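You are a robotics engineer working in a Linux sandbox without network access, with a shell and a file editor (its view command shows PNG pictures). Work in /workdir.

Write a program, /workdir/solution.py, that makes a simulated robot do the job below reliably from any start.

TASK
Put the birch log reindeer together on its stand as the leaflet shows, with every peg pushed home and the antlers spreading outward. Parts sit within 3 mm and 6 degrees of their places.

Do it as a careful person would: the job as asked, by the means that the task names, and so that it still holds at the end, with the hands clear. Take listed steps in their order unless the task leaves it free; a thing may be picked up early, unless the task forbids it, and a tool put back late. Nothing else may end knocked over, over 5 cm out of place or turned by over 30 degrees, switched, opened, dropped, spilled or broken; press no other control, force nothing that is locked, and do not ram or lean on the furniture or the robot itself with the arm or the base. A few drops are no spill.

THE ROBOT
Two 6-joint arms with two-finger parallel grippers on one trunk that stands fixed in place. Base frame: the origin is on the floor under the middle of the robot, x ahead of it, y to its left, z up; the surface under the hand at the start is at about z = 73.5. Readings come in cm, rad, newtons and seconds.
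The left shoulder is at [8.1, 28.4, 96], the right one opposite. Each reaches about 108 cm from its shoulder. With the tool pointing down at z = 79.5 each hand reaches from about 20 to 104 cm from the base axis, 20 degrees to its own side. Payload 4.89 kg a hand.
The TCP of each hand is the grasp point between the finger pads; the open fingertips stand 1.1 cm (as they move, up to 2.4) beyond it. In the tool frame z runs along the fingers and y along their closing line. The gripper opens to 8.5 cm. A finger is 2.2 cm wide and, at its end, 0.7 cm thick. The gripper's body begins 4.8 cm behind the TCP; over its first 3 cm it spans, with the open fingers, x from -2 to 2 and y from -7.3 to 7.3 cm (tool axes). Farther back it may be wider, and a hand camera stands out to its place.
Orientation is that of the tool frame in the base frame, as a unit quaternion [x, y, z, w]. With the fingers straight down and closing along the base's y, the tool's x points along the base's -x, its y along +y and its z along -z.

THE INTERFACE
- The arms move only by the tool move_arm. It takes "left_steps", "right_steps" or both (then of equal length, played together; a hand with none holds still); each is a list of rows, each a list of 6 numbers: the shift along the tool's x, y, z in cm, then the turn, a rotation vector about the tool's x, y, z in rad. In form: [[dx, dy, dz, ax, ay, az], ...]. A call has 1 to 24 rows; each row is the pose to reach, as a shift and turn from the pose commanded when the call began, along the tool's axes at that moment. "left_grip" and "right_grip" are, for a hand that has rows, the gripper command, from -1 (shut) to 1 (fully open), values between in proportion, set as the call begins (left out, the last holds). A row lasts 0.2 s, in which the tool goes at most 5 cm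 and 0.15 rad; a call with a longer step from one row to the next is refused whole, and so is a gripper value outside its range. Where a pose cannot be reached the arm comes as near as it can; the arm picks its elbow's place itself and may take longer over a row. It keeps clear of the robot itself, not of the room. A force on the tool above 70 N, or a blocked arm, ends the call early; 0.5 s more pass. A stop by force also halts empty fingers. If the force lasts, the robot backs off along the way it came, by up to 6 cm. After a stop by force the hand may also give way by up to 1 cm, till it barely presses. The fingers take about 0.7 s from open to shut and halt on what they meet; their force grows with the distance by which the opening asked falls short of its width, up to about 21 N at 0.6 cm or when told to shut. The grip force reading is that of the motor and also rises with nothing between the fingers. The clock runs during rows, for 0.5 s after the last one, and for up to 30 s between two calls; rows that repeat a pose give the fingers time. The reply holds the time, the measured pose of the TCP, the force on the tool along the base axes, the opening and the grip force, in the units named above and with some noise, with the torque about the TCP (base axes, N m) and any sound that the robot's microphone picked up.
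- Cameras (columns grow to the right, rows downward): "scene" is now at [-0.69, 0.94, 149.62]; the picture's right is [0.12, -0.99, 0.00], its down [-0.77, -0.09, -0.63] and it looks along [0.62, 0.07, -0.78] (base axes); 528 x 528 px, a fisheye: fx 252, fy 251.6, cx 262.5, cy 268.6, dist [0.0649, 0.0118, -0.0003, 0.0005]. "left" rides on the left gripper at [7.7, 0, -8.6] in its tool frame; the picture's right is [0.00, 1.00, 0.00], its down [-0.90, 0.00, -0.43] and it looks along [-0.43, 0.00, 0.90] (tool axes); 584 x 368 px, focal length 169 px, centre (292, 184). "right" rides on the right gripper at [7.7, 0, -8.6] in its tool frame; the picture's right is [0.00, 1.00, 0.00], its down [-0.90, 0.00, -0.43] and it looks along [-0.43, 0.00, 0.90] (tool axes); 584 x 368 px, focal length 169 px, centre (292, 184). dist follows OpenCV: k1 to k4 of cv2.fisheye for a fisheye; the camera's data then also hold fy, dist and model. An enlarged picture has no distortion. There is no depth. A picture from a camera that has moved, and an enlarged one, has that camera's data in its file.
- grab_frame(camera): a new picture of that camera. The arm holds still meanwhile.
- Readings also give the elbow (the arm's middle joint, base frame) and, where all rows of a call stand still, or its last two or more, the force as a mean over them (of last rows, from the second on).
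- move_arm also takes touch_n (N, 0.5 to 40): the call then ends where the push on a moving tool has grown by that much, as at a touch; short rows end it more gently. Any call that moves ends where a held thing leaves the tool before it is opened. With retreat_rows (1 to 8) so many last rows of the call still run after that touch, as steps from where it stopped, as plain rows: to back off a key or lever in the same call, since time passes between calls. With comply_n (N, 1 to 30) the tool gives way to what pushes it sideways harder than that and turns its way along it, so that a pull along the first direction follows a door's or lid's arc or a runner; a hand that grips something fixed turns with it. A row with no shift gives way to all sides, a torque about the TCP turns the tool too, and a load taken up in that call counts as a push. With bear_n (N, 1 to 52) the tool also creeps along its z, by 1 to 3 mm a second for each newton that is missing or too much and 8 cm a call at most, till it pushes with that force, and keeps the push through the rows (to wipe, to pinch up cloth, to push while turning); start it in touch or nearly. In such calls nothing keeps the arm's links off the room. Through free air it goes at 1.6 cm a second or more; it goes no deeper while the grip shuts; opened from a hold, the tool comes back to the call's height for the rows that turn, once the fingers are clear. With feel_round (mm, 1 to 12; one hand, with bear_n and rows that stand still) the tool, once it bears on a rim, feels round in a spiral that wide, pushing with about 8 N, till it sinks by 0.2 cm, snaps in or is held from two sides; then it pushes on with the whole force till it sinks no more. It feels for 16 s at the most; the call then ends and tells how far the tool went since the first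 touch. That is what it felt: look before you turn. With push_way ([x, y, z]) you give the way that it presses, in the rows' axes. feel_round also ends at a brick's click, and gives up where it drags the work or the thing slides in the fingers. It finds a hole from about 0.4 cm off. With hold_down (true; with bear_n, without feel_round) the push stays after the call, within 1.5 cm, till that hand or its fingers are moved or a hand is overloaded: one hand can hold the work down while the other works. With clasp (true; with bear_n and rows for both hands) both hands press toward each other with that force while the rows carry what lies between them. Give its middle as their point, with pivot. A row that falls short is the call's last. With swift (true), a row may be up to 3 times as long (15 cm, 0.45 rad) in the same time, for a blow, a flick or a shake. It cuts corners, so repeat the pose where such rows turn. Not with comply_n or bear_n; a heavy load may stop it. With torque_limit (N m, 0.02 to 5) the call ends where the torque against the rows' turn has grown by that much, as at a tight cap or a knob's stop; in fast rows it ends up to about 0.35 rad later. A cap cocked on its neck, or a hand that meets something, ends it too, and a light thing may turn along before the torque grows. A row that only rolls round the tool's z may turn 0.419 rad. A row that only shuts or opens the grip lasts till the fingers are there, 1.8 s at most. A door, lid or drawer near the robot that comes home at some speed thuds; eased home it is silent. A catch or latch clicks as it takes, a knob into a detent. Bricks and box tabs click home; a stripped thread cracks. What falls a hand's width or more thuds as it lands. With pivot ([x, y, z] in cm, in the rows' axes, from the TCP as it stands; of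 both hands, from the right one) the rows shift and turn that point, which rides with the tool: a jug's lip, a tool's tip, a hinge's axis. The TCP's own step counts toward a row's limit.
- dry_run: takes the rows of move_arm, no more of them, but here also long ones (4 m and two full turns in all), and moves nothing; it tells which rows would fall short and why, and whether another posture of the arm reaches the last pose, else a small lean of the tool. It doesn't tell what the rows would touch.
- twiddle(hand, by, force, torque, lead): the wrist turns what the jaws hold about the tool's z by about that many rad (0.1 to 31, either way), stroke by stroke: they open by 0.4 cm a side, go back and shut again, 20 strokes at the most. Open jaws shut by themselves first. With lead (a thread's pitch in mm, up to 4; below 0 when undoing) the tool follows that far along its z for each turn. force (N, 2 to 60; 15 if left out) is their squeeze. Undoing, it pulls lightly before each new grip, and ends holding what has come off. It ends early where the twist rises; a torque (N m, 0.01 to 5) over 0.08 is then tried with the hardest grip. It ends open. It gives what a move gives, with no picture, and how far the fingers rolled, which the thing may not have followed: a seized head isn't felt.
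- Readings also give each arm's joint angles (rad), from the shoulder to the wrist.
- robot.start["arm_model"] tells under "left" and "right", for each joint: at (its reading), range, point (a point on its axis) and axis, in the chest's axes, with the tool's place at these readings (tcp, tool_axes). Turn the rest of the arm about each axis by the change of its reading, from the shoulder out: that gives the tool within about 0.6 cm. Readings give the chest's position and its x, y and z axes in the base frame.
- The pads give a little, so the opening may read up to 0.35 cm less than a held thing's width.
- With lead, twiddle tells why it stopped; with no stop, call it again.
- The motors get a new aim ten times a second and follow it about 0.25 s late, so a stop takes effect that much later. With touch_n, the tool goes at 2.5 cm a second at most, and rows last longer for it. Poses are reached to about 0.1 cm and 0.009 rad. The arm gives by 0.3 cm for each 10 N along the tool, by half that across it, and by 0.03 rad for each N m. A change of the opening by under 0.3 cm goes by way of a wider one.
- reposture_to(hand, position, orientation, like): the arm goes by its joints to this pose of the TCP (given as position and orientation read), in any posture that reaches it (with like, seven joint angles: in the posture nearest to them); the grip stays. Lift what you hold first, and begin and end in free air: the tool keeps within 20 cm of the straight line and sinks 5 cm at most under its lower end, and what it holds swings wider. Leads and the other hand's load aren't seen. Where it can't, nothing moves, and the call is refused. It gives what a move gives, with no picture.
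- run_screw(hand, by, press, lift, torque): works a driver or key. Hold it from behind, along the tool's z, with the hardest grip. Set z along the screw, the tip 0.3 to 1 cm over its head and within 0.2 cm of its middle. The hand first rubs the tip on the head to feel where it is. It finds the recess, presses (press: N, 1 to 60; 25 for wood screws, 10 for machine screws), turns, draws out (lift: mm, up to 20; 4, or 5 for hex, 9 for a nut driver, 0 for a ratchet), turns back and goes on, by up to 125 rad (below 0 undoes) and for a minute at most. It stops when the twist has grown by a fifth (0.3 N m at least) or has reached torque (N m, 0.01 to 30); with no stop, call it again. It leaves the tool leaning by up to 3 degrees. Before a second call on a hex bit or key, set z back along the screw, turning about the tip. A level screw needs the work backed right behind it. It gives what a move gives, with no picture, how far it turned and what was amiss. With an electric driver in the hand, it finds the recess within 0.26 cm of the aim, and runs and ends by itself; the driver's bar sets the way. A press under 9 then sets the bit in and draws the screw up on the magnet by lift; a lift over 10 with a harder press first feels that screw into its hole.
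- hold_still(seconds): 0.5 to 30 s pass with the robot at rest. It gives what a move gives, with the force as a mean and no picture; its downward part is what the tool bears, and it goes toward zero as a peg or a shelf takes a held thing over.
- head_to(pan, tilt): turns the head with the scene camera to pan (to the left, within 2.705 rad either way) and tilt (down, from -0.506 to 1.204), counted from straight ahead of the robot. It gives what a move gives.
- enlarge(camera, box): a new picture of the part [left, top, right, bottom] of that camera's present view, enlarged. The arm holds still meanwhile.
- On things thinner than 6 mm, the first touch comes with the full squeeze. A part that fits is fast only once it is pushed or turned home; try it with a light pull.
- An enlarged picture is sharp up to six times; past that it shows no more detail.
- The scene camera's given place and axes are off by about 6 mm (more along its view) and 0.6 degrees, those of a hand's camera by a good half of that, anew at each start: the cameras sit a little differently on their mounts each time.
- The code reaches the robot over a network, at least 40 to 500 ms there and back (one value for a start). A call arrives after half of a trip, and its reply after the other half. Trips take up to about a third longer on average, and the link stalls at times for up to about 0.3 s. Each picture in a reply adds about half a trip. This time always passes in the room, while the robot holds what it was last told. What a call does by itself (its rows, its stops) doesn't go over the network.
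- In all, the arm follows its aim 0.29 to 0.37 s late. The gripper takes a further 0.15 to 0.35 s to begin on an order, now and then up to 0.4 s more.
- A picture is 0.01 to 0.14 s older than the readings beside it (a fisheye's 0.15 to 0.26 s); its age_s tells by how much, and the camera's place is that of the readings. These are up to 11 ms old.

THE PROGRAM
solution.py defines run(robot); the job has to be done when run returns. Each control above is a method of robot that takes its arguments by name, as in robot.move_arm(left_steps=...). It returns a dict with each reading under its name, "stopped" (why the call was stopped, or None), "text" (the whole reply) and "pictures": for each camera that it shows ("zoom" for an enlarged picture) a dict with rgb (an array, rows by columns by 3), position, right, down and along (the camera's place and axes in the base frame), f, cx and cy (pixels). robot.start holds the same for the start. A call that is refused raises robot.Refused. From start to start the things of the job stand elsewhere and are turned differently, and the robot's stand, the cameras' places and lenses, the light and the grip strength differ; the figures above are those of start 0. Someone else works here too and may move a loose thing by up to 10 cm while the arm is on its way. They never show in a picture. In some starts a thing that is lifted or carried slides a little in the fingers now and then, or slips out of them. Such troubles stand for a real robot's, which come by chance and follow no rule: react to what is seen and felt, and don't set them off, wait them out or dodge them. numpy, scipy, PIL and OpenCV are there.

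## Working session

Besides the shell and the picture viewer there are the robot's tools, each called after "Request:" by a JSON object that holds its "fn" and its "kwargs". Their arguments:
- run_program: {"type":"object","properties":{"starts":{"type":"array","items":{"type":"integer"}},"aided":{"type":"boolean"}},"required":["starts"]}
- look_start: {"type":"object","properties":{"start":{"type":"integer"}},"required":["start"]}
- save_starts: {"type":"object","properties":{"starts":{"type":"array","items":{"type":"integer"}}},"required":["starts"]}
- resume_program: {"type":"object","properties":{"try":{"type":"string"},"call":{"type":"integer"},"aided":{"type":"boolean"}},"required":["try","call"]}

Start 0 reads:
t: 0.0
left_position: [54.59, 35.92, 107.43]
left_orientation: [0.0, 1.0, 0.0, 0.0]
left_force: [0.4, 0.3, -1.1]
left_torque: [-0.02, 0.02, 0.03]
left_gripper_width: 8.52
left_finger_force: 0.0
left_joint angles: [-0.152, -0.035, 0.0, 1.782, 1.747, 1.571, -0.152]
left_elbow: [4.5, 41.5, 138.83]
right_position: [53.36, -17.15, 108.02]
right_orientation: [0.0, 1.0, 0.0, 0.0]
right_force: [0.1, -0.5, -0.2]
right_torque: [0.02, 0.0, 0.0]
right_gripper_width: 8.54
right_finger_force: 0.0
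right_joint angles: [0.23, 0.072, 0.0, 1.656, 1.728, 1.571, 0.23]
right_elbow: [8.82, -40.77, 138.35]
chest position: [-0.02, 0.0, 96.0]
chest axes: [[1.0, 0.0, 0.0], [0.0, 1.0, 0.0], [0.0, 0.0, 1.0]]
head pan, tilt: [0.119, 0.89]
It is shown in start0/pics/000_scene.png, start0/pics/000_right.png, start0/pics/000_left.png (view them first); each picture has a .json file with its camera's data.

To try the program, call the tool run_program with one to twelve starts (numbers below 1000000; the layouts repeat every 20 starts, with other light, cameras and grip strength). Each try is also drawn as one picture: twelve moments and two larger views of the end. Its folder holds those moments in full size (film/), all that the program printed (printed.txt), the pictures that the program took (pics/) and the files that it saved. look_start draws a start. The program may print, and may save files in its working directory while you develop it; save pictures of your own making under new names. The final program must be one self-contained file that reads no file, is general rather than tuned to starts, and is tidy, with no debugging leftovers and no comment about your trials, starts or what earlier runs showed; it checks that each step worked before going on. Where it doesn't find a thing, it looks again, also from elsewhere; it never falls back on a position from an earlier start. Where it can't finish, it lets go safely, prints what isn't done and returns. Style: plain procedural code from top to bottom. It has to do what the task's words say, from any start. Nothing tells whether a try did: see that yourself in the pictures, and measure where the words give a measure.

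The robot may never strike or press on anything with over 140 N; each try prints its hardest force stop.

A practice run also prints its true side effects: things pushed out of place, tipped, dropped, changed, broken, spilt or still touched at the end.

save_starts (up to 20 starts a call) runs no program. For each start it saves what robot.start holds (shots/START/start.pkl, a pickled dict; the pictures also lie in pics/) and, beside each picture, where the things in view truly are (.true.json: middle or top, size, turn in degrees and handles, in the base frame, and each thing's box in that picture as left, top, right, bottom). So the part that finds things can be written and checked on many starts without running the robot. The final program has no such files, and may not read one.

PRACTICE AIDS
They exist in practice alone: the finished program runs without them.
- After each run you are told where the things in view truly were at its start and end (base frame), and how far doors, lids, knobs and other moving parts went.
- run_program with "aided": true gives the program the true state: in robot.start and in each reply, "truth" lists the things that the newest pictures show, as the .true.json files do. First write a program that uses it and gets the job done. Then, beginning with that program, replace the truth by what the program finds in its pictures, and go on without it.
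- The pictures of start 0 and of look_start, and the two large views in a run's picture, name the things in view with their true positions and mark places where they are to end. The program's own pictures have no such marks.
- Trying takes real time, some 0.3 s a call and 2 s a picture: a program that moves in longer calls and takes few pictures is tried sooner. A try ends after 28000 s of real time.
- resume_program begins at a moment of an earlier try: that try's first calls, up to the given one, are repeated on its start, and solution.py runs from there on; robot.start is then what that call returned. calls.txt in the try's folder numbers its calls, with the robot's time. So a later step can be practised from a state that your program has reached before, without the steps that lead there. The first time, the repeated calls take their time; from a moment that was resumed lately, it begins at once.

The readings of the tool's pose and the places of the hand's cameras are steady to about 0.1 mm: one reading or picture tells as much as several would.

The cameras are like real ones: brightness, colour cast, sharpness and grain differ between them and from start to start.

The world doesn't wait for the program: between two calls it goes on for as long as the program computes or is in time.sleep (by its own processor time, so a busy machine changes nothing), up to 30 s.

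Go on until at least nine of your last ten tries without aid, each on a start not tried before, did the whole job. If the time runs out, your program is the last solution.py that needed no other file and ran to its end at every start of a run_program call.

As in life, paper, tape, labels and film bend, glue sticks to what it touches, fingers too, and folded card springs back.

```bash
cd /workdir; ls -laR . | head -50; for f in start0/pics/*.json; do echo $f; cat $f; echo; done; nproc; free -g
```

```text
.:
total 16
drwxr-xr-x  4 agent agent 4096 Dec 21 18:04 .
drwxr-xr-x 22 root  root  4096 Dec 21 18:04 ..
drwxr-xr-x  2 agent agent 4096 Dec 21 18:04 pics
drwxr-xr-x  3 agent agent 4096 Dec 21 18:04 start0

./pics:
total 8
drwxr-xr-x 2 agent agent 4096 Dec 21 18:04 .
drwxr-xr-x 4 agent agent 4096 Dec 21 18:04 ..

./start0:
total 12
drwxr-xr-x 3 agent agent 4096 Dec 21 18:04 .
drwxr-xr-x 4 agent agent 4096 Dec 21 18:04 ..
drwxr-xr-x 2 agent agent 4096 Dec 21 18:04 pics

./start0/pics:
total 924
drwxr-xr-x 2 agent agent   4096 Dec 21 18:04 .
drwxr-xr-x 3 agent agent   4096 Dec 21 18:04 ..
-rw-r--r-- 1 agent agent    193 Jan  1  1970 000_left.json
-rw-r--r-- 1 agent agent 286524 Jan  1  1970 000_left.png
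-rw-r--r-- 1 agent agent    188 Jan  1  1970 000_right.json
-rw-r--r-- 1 agent agent 288409 Jan  1  1970 000_right.png
-rw-r--r-- 1 agent agent    270 Jan  1  1970 000_scene.json
-rw-r--r-- 1 agent agent 344634 Jan  1  1970 000_scene.png
start0/pics/000_left.json
{"position": [46.85, 35.95, 116.02], "right": [-0.0005, 1.0, 0.0002], "down": [0.9022, 0.0004, 0.4314], "along": [0.4314, 0.0003, -0.9022], "f": 168.8, "cx": 292.0, "cy": 184.0, "age_s": 0.047}
start0/pics/000_right.json
{"position": [45.62, -17.11, 116.79], "right": [-0.0, 1.0, 0.0001], "down": [0.9022, 0.0001, 0.4313], "along": [0.4313, 0.0, -0.9022], "f": 168.8, "cx": 292.0, "cy": 184.0, "age_s": 0.026}
start0/pics/000_scene.json
{"position": [-0.69, 0.94, 149.62], "right": [0.1184, -0.993, 0.0], "down": [-0.7722, -0.0921, -0.6287], "along": [0.6243, 0.0744, -0.7776], "f": 252.0, "cx": 262.5, "cy": 268.6, "fy": 251.6, "dist": [0.0649, 0.0118, -0.0003, 0.0005], "model": "fisheye", "age_s": 0.244}
2
               total        used        free      shared  buff/cache   available
Mem:               3           0           3           0           0           3
Swap:              0           0           0
```

View /workdir/start0/pics/000_scene.png

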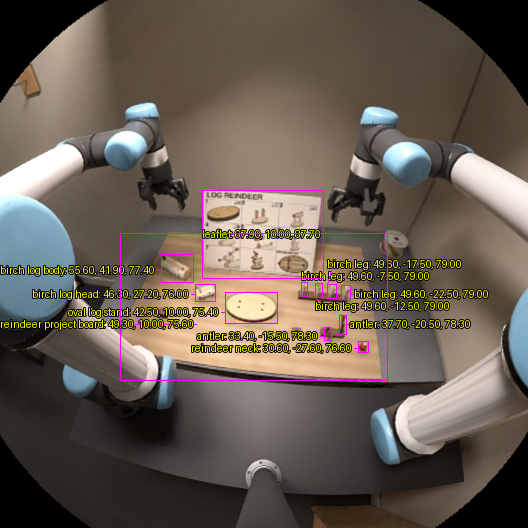

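View /workdir/start0/pics/000_right.png

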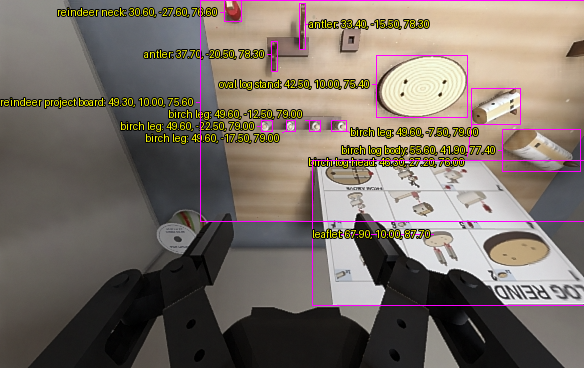

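View /workdir/start0/pics/000_left.png

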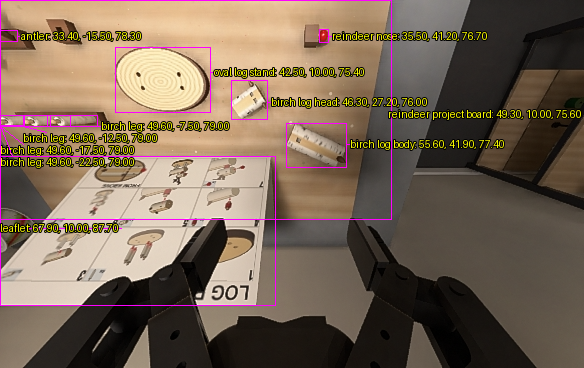

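Request:
{"fn": "save_starts", "kwargs": {"starts": [0,1,2,3,4,5,6,7,8,9,10,11,12,13,14,15,16,17,18,19]}}

```text
shots/0: start.pkl, pics/000_scene.true.json, pics/000_right.true.json, pics/000_left.true.json
shots/1: start.pkl, pics/000_scene.true.json, pics/000_right.true.json, pics/000_left.true.json
shots/2: start.pkl, pics/000_scene.true.json, pics/000_right.true.json, pics/000_left.true.json
shots/3: start.pkl, pics/000_scene.true.json, pics/000_right.true.json, pics/000_left.true.json
shots/4: start.pkl, pics/000_scene.true.json, pics/000_right.true.json, pics/000_left.true.json
shots/5: start.pkl, pics/000_scene.true.json, pics/000_right.true.json, pics/000_left.true.json
shots/6: start.pkl, pics/000_scene.true.json, pics/000_right.true.json, pics/000_left.true.json
shots/7: start.pkl, pics/000_scene.true.json, pics/000_right.true.json, pics/000_left.true.json
shots/8: start.pkl, pics/000_scene.true.json, pics/000_right.true.json, pics/000_left.true.json
shots/9: start.pkl, pics/000_scene.true.json, pics/000_right.true.json, pics/000_left.true.json
shots/10: start.pkl, pics/000_scene.true.json, pics/000_right.true.json, pics/000_left.true.json
shots/11: start.pkl, pics/000_scene.true.json, pics/000_right.true.json, pics/000_left.true.json
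shots/12: start.pkl, pics/000_scene.true.json, pics/000_right.true.json, pics/000_left.true.json
shots/13: start.pkl, pics/000_scene.true.json, pics/000_right.true.json, pics/000_left.true.json
shots/14: start.pkl, pics/000_scene.true.json, pics/000_right.true.json, pics/000_left.true.json
shots/15: start.pkl, pics/000_scene.true.json, pics/000_right.true.json, pics/000_left.true.json
shots/16: start.pkl, pics/000_scene.true.json, pics/000_right.true.json, pics/000_left.true.json
shots/17: start.pkl, pics/000_scene.true.json, pics/000_right.true.json, pics/000_left.true.json
shots/18: start.pkl, pics/000_scene.true.json, pics/000_right.true.json, pics/000_left.true.json
shots/19: start.pkl, pics/000_scene.true.json, pics/000_right.true.json, pics/000_left.true.json
```

```bash
cd /workdir; cat > solution.py <<'EOF'
import numpy as np, pickle
from PIL import Image
def run(robot):
    s = robot.start
    print({k:v for k,v in s.items() if k not in ('pictures',)})
    for i,box in enumerate([[195,180,330,290],[200,185,265,240],[240,190,305,245],[270,195,330,250],[200,225,265,280],[235,230,300,285],[265,235,325,290],[150,240,230,320],[215,275,290,335],[290,270,380,360]]):
        r = robot.enlarge(camera='scene', box=box)
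        print(r['text'])
        z = r['pictures']['zoom']
        print({k:(v if k!='rgb' else v.shape) for k,v in z.items()})
EOF
```

```text
(no output)
```

Request:
{"fn": "run_program", "kwargs": {"starts": [0], "aided": true}}

```text
start 0: the program ran to its end; ended at 2 s after 10 calls; force stops 0; side effects: none; picture: runs/002_start0/film.png
truly, at the start (base frame, cm): birch leg middle [49.6, -7.5, 79.0], turned -90.0 degrees; birch leg middle [49.6, -12.5, 79.0], turned -90.0 degrees; birch leg middle [49.6, -17.5, 79.0], turned -90.0 degrees; birch leg middle [49.6, -22.5, 79.0], turned -90.0 degrees; birch log body middle [55.6, 41.9, 77.4], turned 66.0 degrees; reindeer neck middle [30.6, -27.6, 76.6], turned 95.0 degrees; birch log head middle [46.3, 27.2, 76.0], turned 121.0 degrees; antler middle [33.4, -15.5, 78.3], turned 90.0 degrees; antler middle [37.7, -20.5, 78.3], turned -90.0 degrees; reindeer nose middle [35.5, 41.2, 76.7], turned 90.0 degrees; leaflet middle [67.9, 10.0, 87.7], turned -90.0 degrees; oval log stand middle [42.5, 10.0, 75.4], turned -90.0 degrees; reindeer project board middle [49.3, 10.0, 75.6], turned -90.0 degrees
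truly, at the end (base frame, cm): birch leg middle [49.6, -7.5, 79.0], turned -90.0 degrees; birch leg middle [49.6, -12.5, 79.0], turned -90.0 degrees; birch leg middle [49.6, -17.5, 79.0], turned -90.0 degrees; birch leg middle [49.6, -22.5, 79.0], turned -90.0 degrees; birch log body middle [55.6, 41.9, 77.4], turned 66.0 degrees; reindeer neck middle [30.6, -27.6, 76.6], turned 95.0 degrees; birch log head middle [46.3, 27.2, 76.0], turned 121.0 degrees; antler middle [33.4, -15.5, 78.3], turned 90.0 degrees; antler middle [37.7, -20.5, 78.3], turned -90.0 degrees; reindeer nose middle [35.5, 41.2, 76.7], turned 90.0 degrees; leaflet middle [67.9, 10.0, 87.7], turned -90.0 degrees; oval log stand middle [42.5, 10.0, 75.4], turned -90.0 degrees; reindeer project board middle [49.3, 10.0, 75.6], turned -90.0 degrees
]), 'f': 1955.7, 'cx': 508.1, 'cy': 716.0, 'age_s': 0.253, 'rgb': (528, 528, 3)}
7.82 times; it has an f, cx and cy of its own
{'position': array([ -0.69,   0.94, 149.62]), 'right': array([ 0.1184, -0.993 ,  0.    ]), 'down': array([-0.7722, -0.0921, -0.6287]), 'along': array([ 0.6243,  0.0744, -0.7776]), 'f': 1969.7, 'cx': 182.2, 'cy': 674.4, 'age_s': 0.239, 'rgb': (528, 528, 3)}
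7.82 times; it has an f, cx and cy of its own
{'position': array([ -0.69,   0.94, 149.62]), 'right': array([ 0.1184, -0.993 ,  0.    ]), 'down': array([-0.7722, -0.0921, -0.6287]), 'along': array([ 0.6243,  0.0745, -0.7776]), 'f': 1969.7, 'cx': -40.7, 'cy': 637.6, 'age_s': 0.235, 'rgb': (528, 528, 3)}
7.82 times; it has an f, cx and cy of its own
{'position': array([ -0.69,   0.94, 149.62]), 'right': array([ 0.1184, -0.993 ,  0.    ]), 'down': array([-0.7722, -0.0921, -0.6287]), 'along': array([ 0.6243,  0.0744, -0.7776]), 'f': 1969.7, 'cx': 504.2, 'cy': 393.4, 'age_s': 0.241, 'rgb': (528, 528, 3)}
7.82 times; it has an f, cx and cy of its own
{'position': array([ -0.69,   0.94, 149.62]), 'right': array([ 0.1184, -0.993 ,  0.    ]), 'down': array([-0.7722, -0.0921, -0.6287]), 'along': array([ 0.6243,  0.0744, -0.7776]), 'f': 1969.7, 'cx': 223.7, 'cy': 352.0, 'age_s': 0.237, 'rgb': (528, 528, 3)}
7.82 times; it has an f, cx and cy of its own
{'position': array([ -0.69,   0.94, 149.62]), 'right': array([ 0.1184, -0.993 ,  0.    ]), 'down': array([-0.7722, -0.0921, -0.6287]), 'along': array([ 0.6243,  0.0744, -0.7776]), 'f': 1969.7, 'cx': 4.5, 'cy': 312.8, 'age_s': 0.244, 'rgb': (528, 528, 3)}
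6.03 times; it has an f, cx and cy of its own
{'position': array([ -0.69,   0.94, 149.62]), 'right': array([ 0.1184, -0.993 ,  0.    ]), 'down': array([-0.7722, -0.0921, -0.6287]), 'along': array([ 0.6243,  0.0744, -0.7776]), 'f': 1519.3, 'cx': 724.9, 'cy': 189.6, 'age_s': 0.25, 'rgb': (528, 528, 3)}
6.86 times; it has an f, cx and cy of its own
{'position': array([ -0.69,   0.94, 149.62]), 'right': array([ 0.1184, -0.993 ,  0.    ]), 'down': array([-0.7722, -0.0921, -0.6287]), 'along': array([ 0.6243,  0.0744, -0.7776]), 'f': 1728.8, 'cx': 335.0, 'cy': 7.2, 'age_s': 0.222, 'rgb': (528, 528, 3)}
5.18 times; it has an f, cx and cy of its own
{'position': array([ -0.69,   0.94, 149.62]), 'right': array([ 0.1184, -0.993 ,  0.    ]), 'down': array([-0.7722, -0.0921, -0.6287]), 'along': array([ 0.6243,  0.0744, -0.7776]), 'f': 1305.3, 'cx': -143.3, 'cy': -1.4, 'age_s': 0.238, 'rgb': (528, 528, 3)}
```

```bash
cd /workdir; ls -R runs; head -c 6000 runs/002_start0/printed.txt; echo; cat shots/0/pics/000_scene.true.json; cat runs/002_start0/calls.txt
```

```text
runs:
002_start0

runs/002_start0:
calls.txt
film
film.png
pics
printed.txt
solution.py

runs/002_start0/film:
00_0s.png
01_0s.png
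02_0s.png
03_0s.png
04_0s.png
05_0s.png
06_2s.png
07_2s.png
08_2s.png
09_2s.png
10_2s.png
11_2s.png

runs/002_start0/pics:
000_left.json
000_left.png
000_right.json
000_right.png
000_scene.json
000_scene.png
001_zoom.json
001_zoom.png
002_zoom.json
002_zoom.png
003_zoom.json
003_zoom.png
004_zoom.json
004_zoom.png
005_zoom.json
005_zoom.png
006_zoom.json
006_zoom.png
007_zoom.json
007_zoom.png
008_zoom.json
008_zoom.png
009_zoom.json
009_zoom.png
010_zoom.json
010_zoom.png
{'stopped': None, 'text': 't: 0.0\nleft_position: [54.59, 35.92, 107.43]\nleft_orientation: [0.0, 1.0, 0.0, 0.0]\nleft_force: [0.4, 0.3, -1.1]\nleft_torque: [-0.02, 0.02, 0.03]\nleft_gripper_width: 8.52\nleft_finger_force: 0.0\nleft_joint angles: [-0.152, -0.035, 0.0, 1.782, 1.747, 1.571, -0.152]\nleft_elbow: [4.5, 41.5, 138.83]\nright_position: [53.36, -17.15, 108.02]\nright_orientation: [0.0, 1.0, 0.0, 0.0]\nright_force: [0.1, -0.5, -0.2]\nright_torque: [0.02, 0.0, 0.0]\nright_gripper_width: 8.54\nright_finger_force: 0.0\nright_joint angles: [0.23, 0.072, 0.0, 1.656, 1.728, 1.571, 0.23]\nright_elbow: [8.82, -40.77, 138.35]\nchest position: [-0.02, 0.0, 96.0]\nchest axes: [[1.0, 0.0, 0.0], [0.0, 1.0, 0.0], [0.0, 0.0, 1.0]]\nhead pan, tilt: [0.119, 0.89]', 't': 0.0, 'left_position': [54.59, 35.92, 107.43], 'left_orientation': [0.0, 1.0, 0.0, 0.0], 'left_force': [0.4, 0.3, -1.1], 'left_torque': [-0.02, 0.02, 0.03], 'left_gripper_width': 8.52, 'left_finger_force': 0.0, 'left_joint angles': [-0.152, -0.035, 0.0, 1.782, 1.747, 1.571, -0.152], 'left_elbow': [4.5, 41.5, 138.83], 'right_position': [53.36, -17.15, 108.02], 'right_orientation': [0.0, 1.0, 0.0, 0.0], 'right_force': [0.1, -0.5, -0.2], 'right_torque': [0.02, 0.0, 0.0], 'right_gripper_width': 8.54, 'right_finger_force': 0.0, 'right_joint angles': [0.23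, 0.072, 0.0, 1.656, 1.728, 1.571, 0.23], 'right_elbow': [8.82, -40.77, 138.35], 'chest position': [-0.02, 0.0, 96.0], 'chest axes': [[1.0, 0.0, 0.0], [0.0, 1.0, 0.0], [0.0, 0.0, 1.0]], 'head pan, tilt': [0.119, 0.89], 'truth': [{'name': 'birch leg', 'centre': [49.6, -7.5, 79.0], 'size': [1.6, 1.6, 8.2], 'yaw': -90.0, 'tilt': 0, 'foot_top_z': [74.9, 83.1]}, {'name': 'birch leg', 'centre': [49.6, -12.5, 79.0], 'size': [1.6, 1.6, 8.2], 'yaw': -90.0, 'tilt': 0, 'foot_top_z': [74.9, 83.1]}, {'name': 'birch leg', 'centre': [49.6, -17.5, 79.0], 'size': [1.6, 1.6, 8.2], 'yaw': -90.0, 'tilt': 0, 'foot_top_z': [74.9, 83.1]}, {'name': 'birch leg', 'centre': [49.6, -22.5, 79.0], 'size': [1.6, 1.6, 8.2], 'yaw': -90.0, 'tilt': 0, 'foot_top_z': [74.9, 83.1]}, {'name': 'birch log body', 'centre': [55.6, 41.9, 77.4], 'size': [13.2, 5.4, 6.1], 'yaw': 66.0, 'tilt': 0, 'foot_top_z': [74.4, 80.5]}, {'name': 'reindeer neck', 'centre': [30.6, -27.6, 76.6], 'size': [2.3, 2.3, 4.4], 'yaw': 95.0, 'tilt': 0, 'foot_top_z': [74.4, 78.8]}, {'name': 'birch log head', 'centre': [46.3, 27.2, 76.0], 'size': [6.2, 5.9, 3.3], 'yaw': 121.0, 'tilt': 0, 'foot_top_z': [74.4, 77.7]}, {'name': 'antler', 'centre': [33.4, -15.5, 78.3], 'size': [0.6, 4.8, 7.4], 'yaw': 90.0, 'tilt': 3, 'foot_top_z': [74.5, 82.1]}, {'name': 'antler', 'centre': [37.7, -20.5, 78.3], 'size': [0.6, 4.8, 7.4], 'yaw': -90.0, 'tilt': 3, 'foot_top_z': [74.5, 82.1]}, {'name': 'reindeer nose', 'centre': [35.5, 41.2, 76.7], 'size': [1.8, 1.8, 3.3], 'yaw': 90.0, 'tilt': 95, 'foot_top_z': [75.7, 77.8]}, {'name': 'leaflet', 'centre': [67.9, 10.0, 87.7], 'size': [42.0, 19.3, 26.5], 'yaw': -90.0, 'tilt': 0, 'foot_top_z': [74.4, 100.9]}, {'name': 'oval log stand', 'centre': [42.5, 10.0, 75.4], 'size': [17.9, 11.2, 2.0], 'yaw': -90.0, 'tilt': 0, 'foot_top_z':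 [74.4, 76.4]}, {'name': 'reindeer project board', 'centre': [49.3, 10.0, 75.6], 'size': [88.0, 57.5, 4.3], 'yaw': -90.0, 'tilt': 0, 'foot_top_z': [73.5, 77.8]}], 'arm_model': {'left': {'at': [-0.15254, -0.03508, 0.0, 1.78163, 1.74655, 1.5708, -0.15254], 'range': [[-2.96706, 2.96706], [-1.65806, 1.95477], [0.0, 0.0], [0.03491, 2.86234], [-1.15192, 4.76475], [-2.96706, 2.96706], [-3.05433, 3.05433]], 'point': [[6.0, 42.0, 0.0], [8.1, 28.36, 0.0], [8.1, 28.36, 0.0], [4.63, 41.08, 42.47], [42.78, 46.95, 35.62], [44.71, 34.39, 35.62], [54.59, 35.91, 25.62]], 'axis': [[0.0, 0.0, -1.0], [-0.152, 0.9884, 0.0], [0.0, 0.0, 0.0], [-0.152, 0.9884, 0.0], [0.152, -0.9884, 0.0], [0.9884, 0.152, 0.0], [0.0, 0.0, 1.0]], 'slides': [False, False, False, False, False, False, False], 'tcp': [54.59, 35.91, 11.41], 'tool_axes': [[-1.0, -0.0001, 0.0], [-0.0001, 1.0, 0.0], [0.0, 0.0, -1.0]]}, 'right': {'at': [0.22969, 0.07208, 0.0, 1.65632, 1.7284, 1.5708, 0.22986], 'range': [[-2.96706, 2.96706], [-1.65806, 1.95477], [0.0, 0.0], [0.03491, 2.86234], [-1.15192, 4.76475], [-2.96706, 2.96706], [-3.05433, 3.05433]], 'point': [[6.0, -42.0, 0.0], [2.86, -28.56, 0.0], [2.86, -28.56, 0.0], [8.82, -40.62, 42.39], [46.52, -31.8, 36.23], [43.63, -19.44, 36.23], [53.36, -17.16, 26.23]], 'axis': [[0.0, 0.0, 1.0], [-0.2277, 0.9737, 0.0], [0.0, 0.0, 0.0], [-0.2277, 0.9737, 0.0], [0.2277, -0.9737, 0.0], [-0.9737, -0.2277, 0.0001], [0.0, 0.0, -1.0]], 'slides': [False, False, False, False, False, False, False], 'tcp': [53.36, -17.16, 12.03], 'tool_axes': [[-1.0, 0.0001, 0.0], [0.0001, 1.0, 0.0], [0.0, 0.0, -1.0]]}}}
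3.70 times; it has an f, cx and cy of its own
{'position': array([ -0.69,   0.94, 149.62]), 'right': array([ 0.1184, -0.993 ,  0.    ]), 'down': array([-0.7722, -0.0921, -0.6287]), 'along': array([ 0.6243,  0.0744, -0.7776]), 'f': 933.2, 'cx': 263.8, 'cy': 396.4, 'age_s': 0.247, 'rgb': (528, 528, 3)}
7.76 times; it has an f, cx and cy of its own
{'position': array([ -0.69,   0.94, 149.62]), 'right': array([ 0.1184, -0.993 ,  0.    ]), 'down': array([-0.7722, -0.0921, -0.6287]), 'along': array([ 0.6243,  0.0744, -0.7776]), 'f': 1955.7, 'cx': 508.1, 'cy': 716.0, 'age_s': 0.253, 'rgb': (528, 528, 3)}
7.82 times; it has an f, cx and cy of its own
{'position': array([ -0.69,   0.94, 149.62]), 'right': array([ 0.1184, -0.993 ,  0.    ]), 'down': array([-0.7722, -0.0921, -0.6287]), 'along': array([ 0.6243,  0.0744, -0.7776]), 'f': 1969.7, 'cx': 182.2, 'cy': 674.4, 'age_s': 0.239, 'rgb': (528, 528, 3)}
7.82 times; it has an f, cx and cy of its own
{'position': array([ -0.69,   0.94, 149.62]), 'right': array([ 0.1184, -0.993 ,  0.    ]), 'down': array([-0.7722, -0.0921, -0.6287]), 'along': array([ 0.6243,  0.0745, -0.7776]), 'f': 1969.7, 'cx': -40.7, 'cy': 637.6, 'age_s': 0.235, 'rgb': (528, 528, 3)}
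7.82 times; it has an f, cx and cy of its own
{'pos
{"time_s": 0.0, "things": [{"name": "birch leg", "centre": [49.6, -7.5, 79.0], "size": [1.6, 1.6, 8.2], "yaw": -90.0, "tilt": 0, "foot_top_z": [74.9, 83.1], "box": [301, 282, 307, 296]}, {"name": "birch leg", "centre": [49.6, -12.5, 79.0], "size": [1.6, 1.6, 8.2], "yaw": -90.0, "tilt": 0, "foot_top_z": [74.9, 83.1], "box": [315, 283, 322, 297]}, {"name": "birch leg", "centre": [49.6, -17.5, 79.0], "size": [1.6, 1.6, 8.2], "yaw": -90.0, "tilt": 0, "foot_top_z": [74.9, 83.1], "box": [327, 284, 336, 298]}, {"name": "birch leg", "centre": [49.6, -22.5, 79.0], "size": [1.6, 1.6, 8.2], "yaw": -90.0, "tilt": 0, "foot_top_z": [74.9, 83.1], "box": [341, 285, 350, 299]}, {"name": "birch log body", "centre": [55.6, 41.9, 77.4], "size": [13.2, 5.4, 6.1], "yaw": 66.0, "tilt": 0, "foot_top_z": [74.4, 80.5], "box": [161, 254, 193, 282]}, {"name": "reindeer neck", "centre": [30.6, -27.6, 76.6], "size": [2.3, 2.3, 4.4], "yaw": 95.0, "tilt": 0, "foot_top_z": [74.4, 78.8], "box": [358, 341, 368, 352]}, {"name": "birch log head", "centre": [46.3, 27.2, 76.0], "size": [6.2, 5.9, 3.3], "yaw": 121.0, "tilt": 0, "foot_top_z": [74.4, 77.7], "box": [195, 284, 215, 301]}, {"name": "antler", "centre": [33.4, -15.5, 78.3], "size": [0.6, 4.8, 7.4], "yaw": 90.0, "tilt": 3, "foot_top_z": [74.5, 82.1], "box": [324, 327, 331, 340]}, {"name": "antler", "centre": [37.7, -20.5, 78.3], "size": [0.6, 4.8, 7.4], "yaw": -90.0, "tilt": 3, "foot_top_z": [74.5, 82.1], "box": [339, 315, 346, 334]}, {"name": "reindeer nose", "centre": [35.5, 41.2, 76.7], "size": [1.8, 1.8, 3.3], "yaw": 90.0, "tilt": 95, "foot_top_z": [75.7, 77.8]}, {"name": "leaflet", "centre": [67.9, 10.0, 87.7], "size": [42.0, 19.3, 26.5], "yaw": -90.0, "tilt": 0, "foot_top_z": [74.4, 100.9], "box":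 [202, 190, 323, 278]}, {"name": "oval log stand", "centre": [42.5, 10.0, 75.4], "size": [17.9, 11.2, 2.0], "yaw": -90.0, "tilt": 0, "foot_top_z": [74.4, 76.4], "box": [225, 292, 277, 323]}, {"name": "reindeer project board", "centre": [49.3, 10.0, 75.6], "size": [88.0, 57.5, 4.3], "yaw": -90.0, "tilt": 0, "foot_top_z": [73.5, 77.8], "box": [120, 233, 387, 380]}]}1 0.1 s enlarge
2 0.2 s enlarge
3 0.3 s enlarge
4 0.5 s enlarge
5 0.6 s enlarge
6 0.7 s enlarge
7 0.9 s enlarge
8 1.0 s enlarge
9 1.4 s enlarge
10 1.5 s enlarge
```

```bash
cd /workdir; cat > mont.py <<'EOF'
import sys
from PIL import Image
def mont(files,out,cols=2,scale=1.0):
    ims=[Image.open(f).convert('RGB') for f in files]
    ims=[i.resize((int(i.width*scale),int(i.height*scale)),Image.LANCZOS) if scale!=1 else i for i in ims]
    w=max(i.width for i in ims);h=max(i.height for i in ims)
    rows=(len(ims)+cols-1)//cols
    M=Image.new('RGB',(w*cols,h*rows))
    for k,i in enumerate(ims): M.paste(i,((k%cols)*w,(k//cols)*h))
    M.save(out)
if __name__=='__main__':
    mont(sys.argv[4:],sys.argv[1],int(sys.argv[2]),float(sys.argv[3]))
EOF
P=runs/002_start0/pics; python3 mont.py pics/a.png 3 1 $P/00[2-7]_zoom.png; python3 mont.py pics/b.png 2 1 $P/001_zoom.png $P/008_zoom.png $P/009_zoom.png $P/010_zoom.png
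```

```text
(no output)
```

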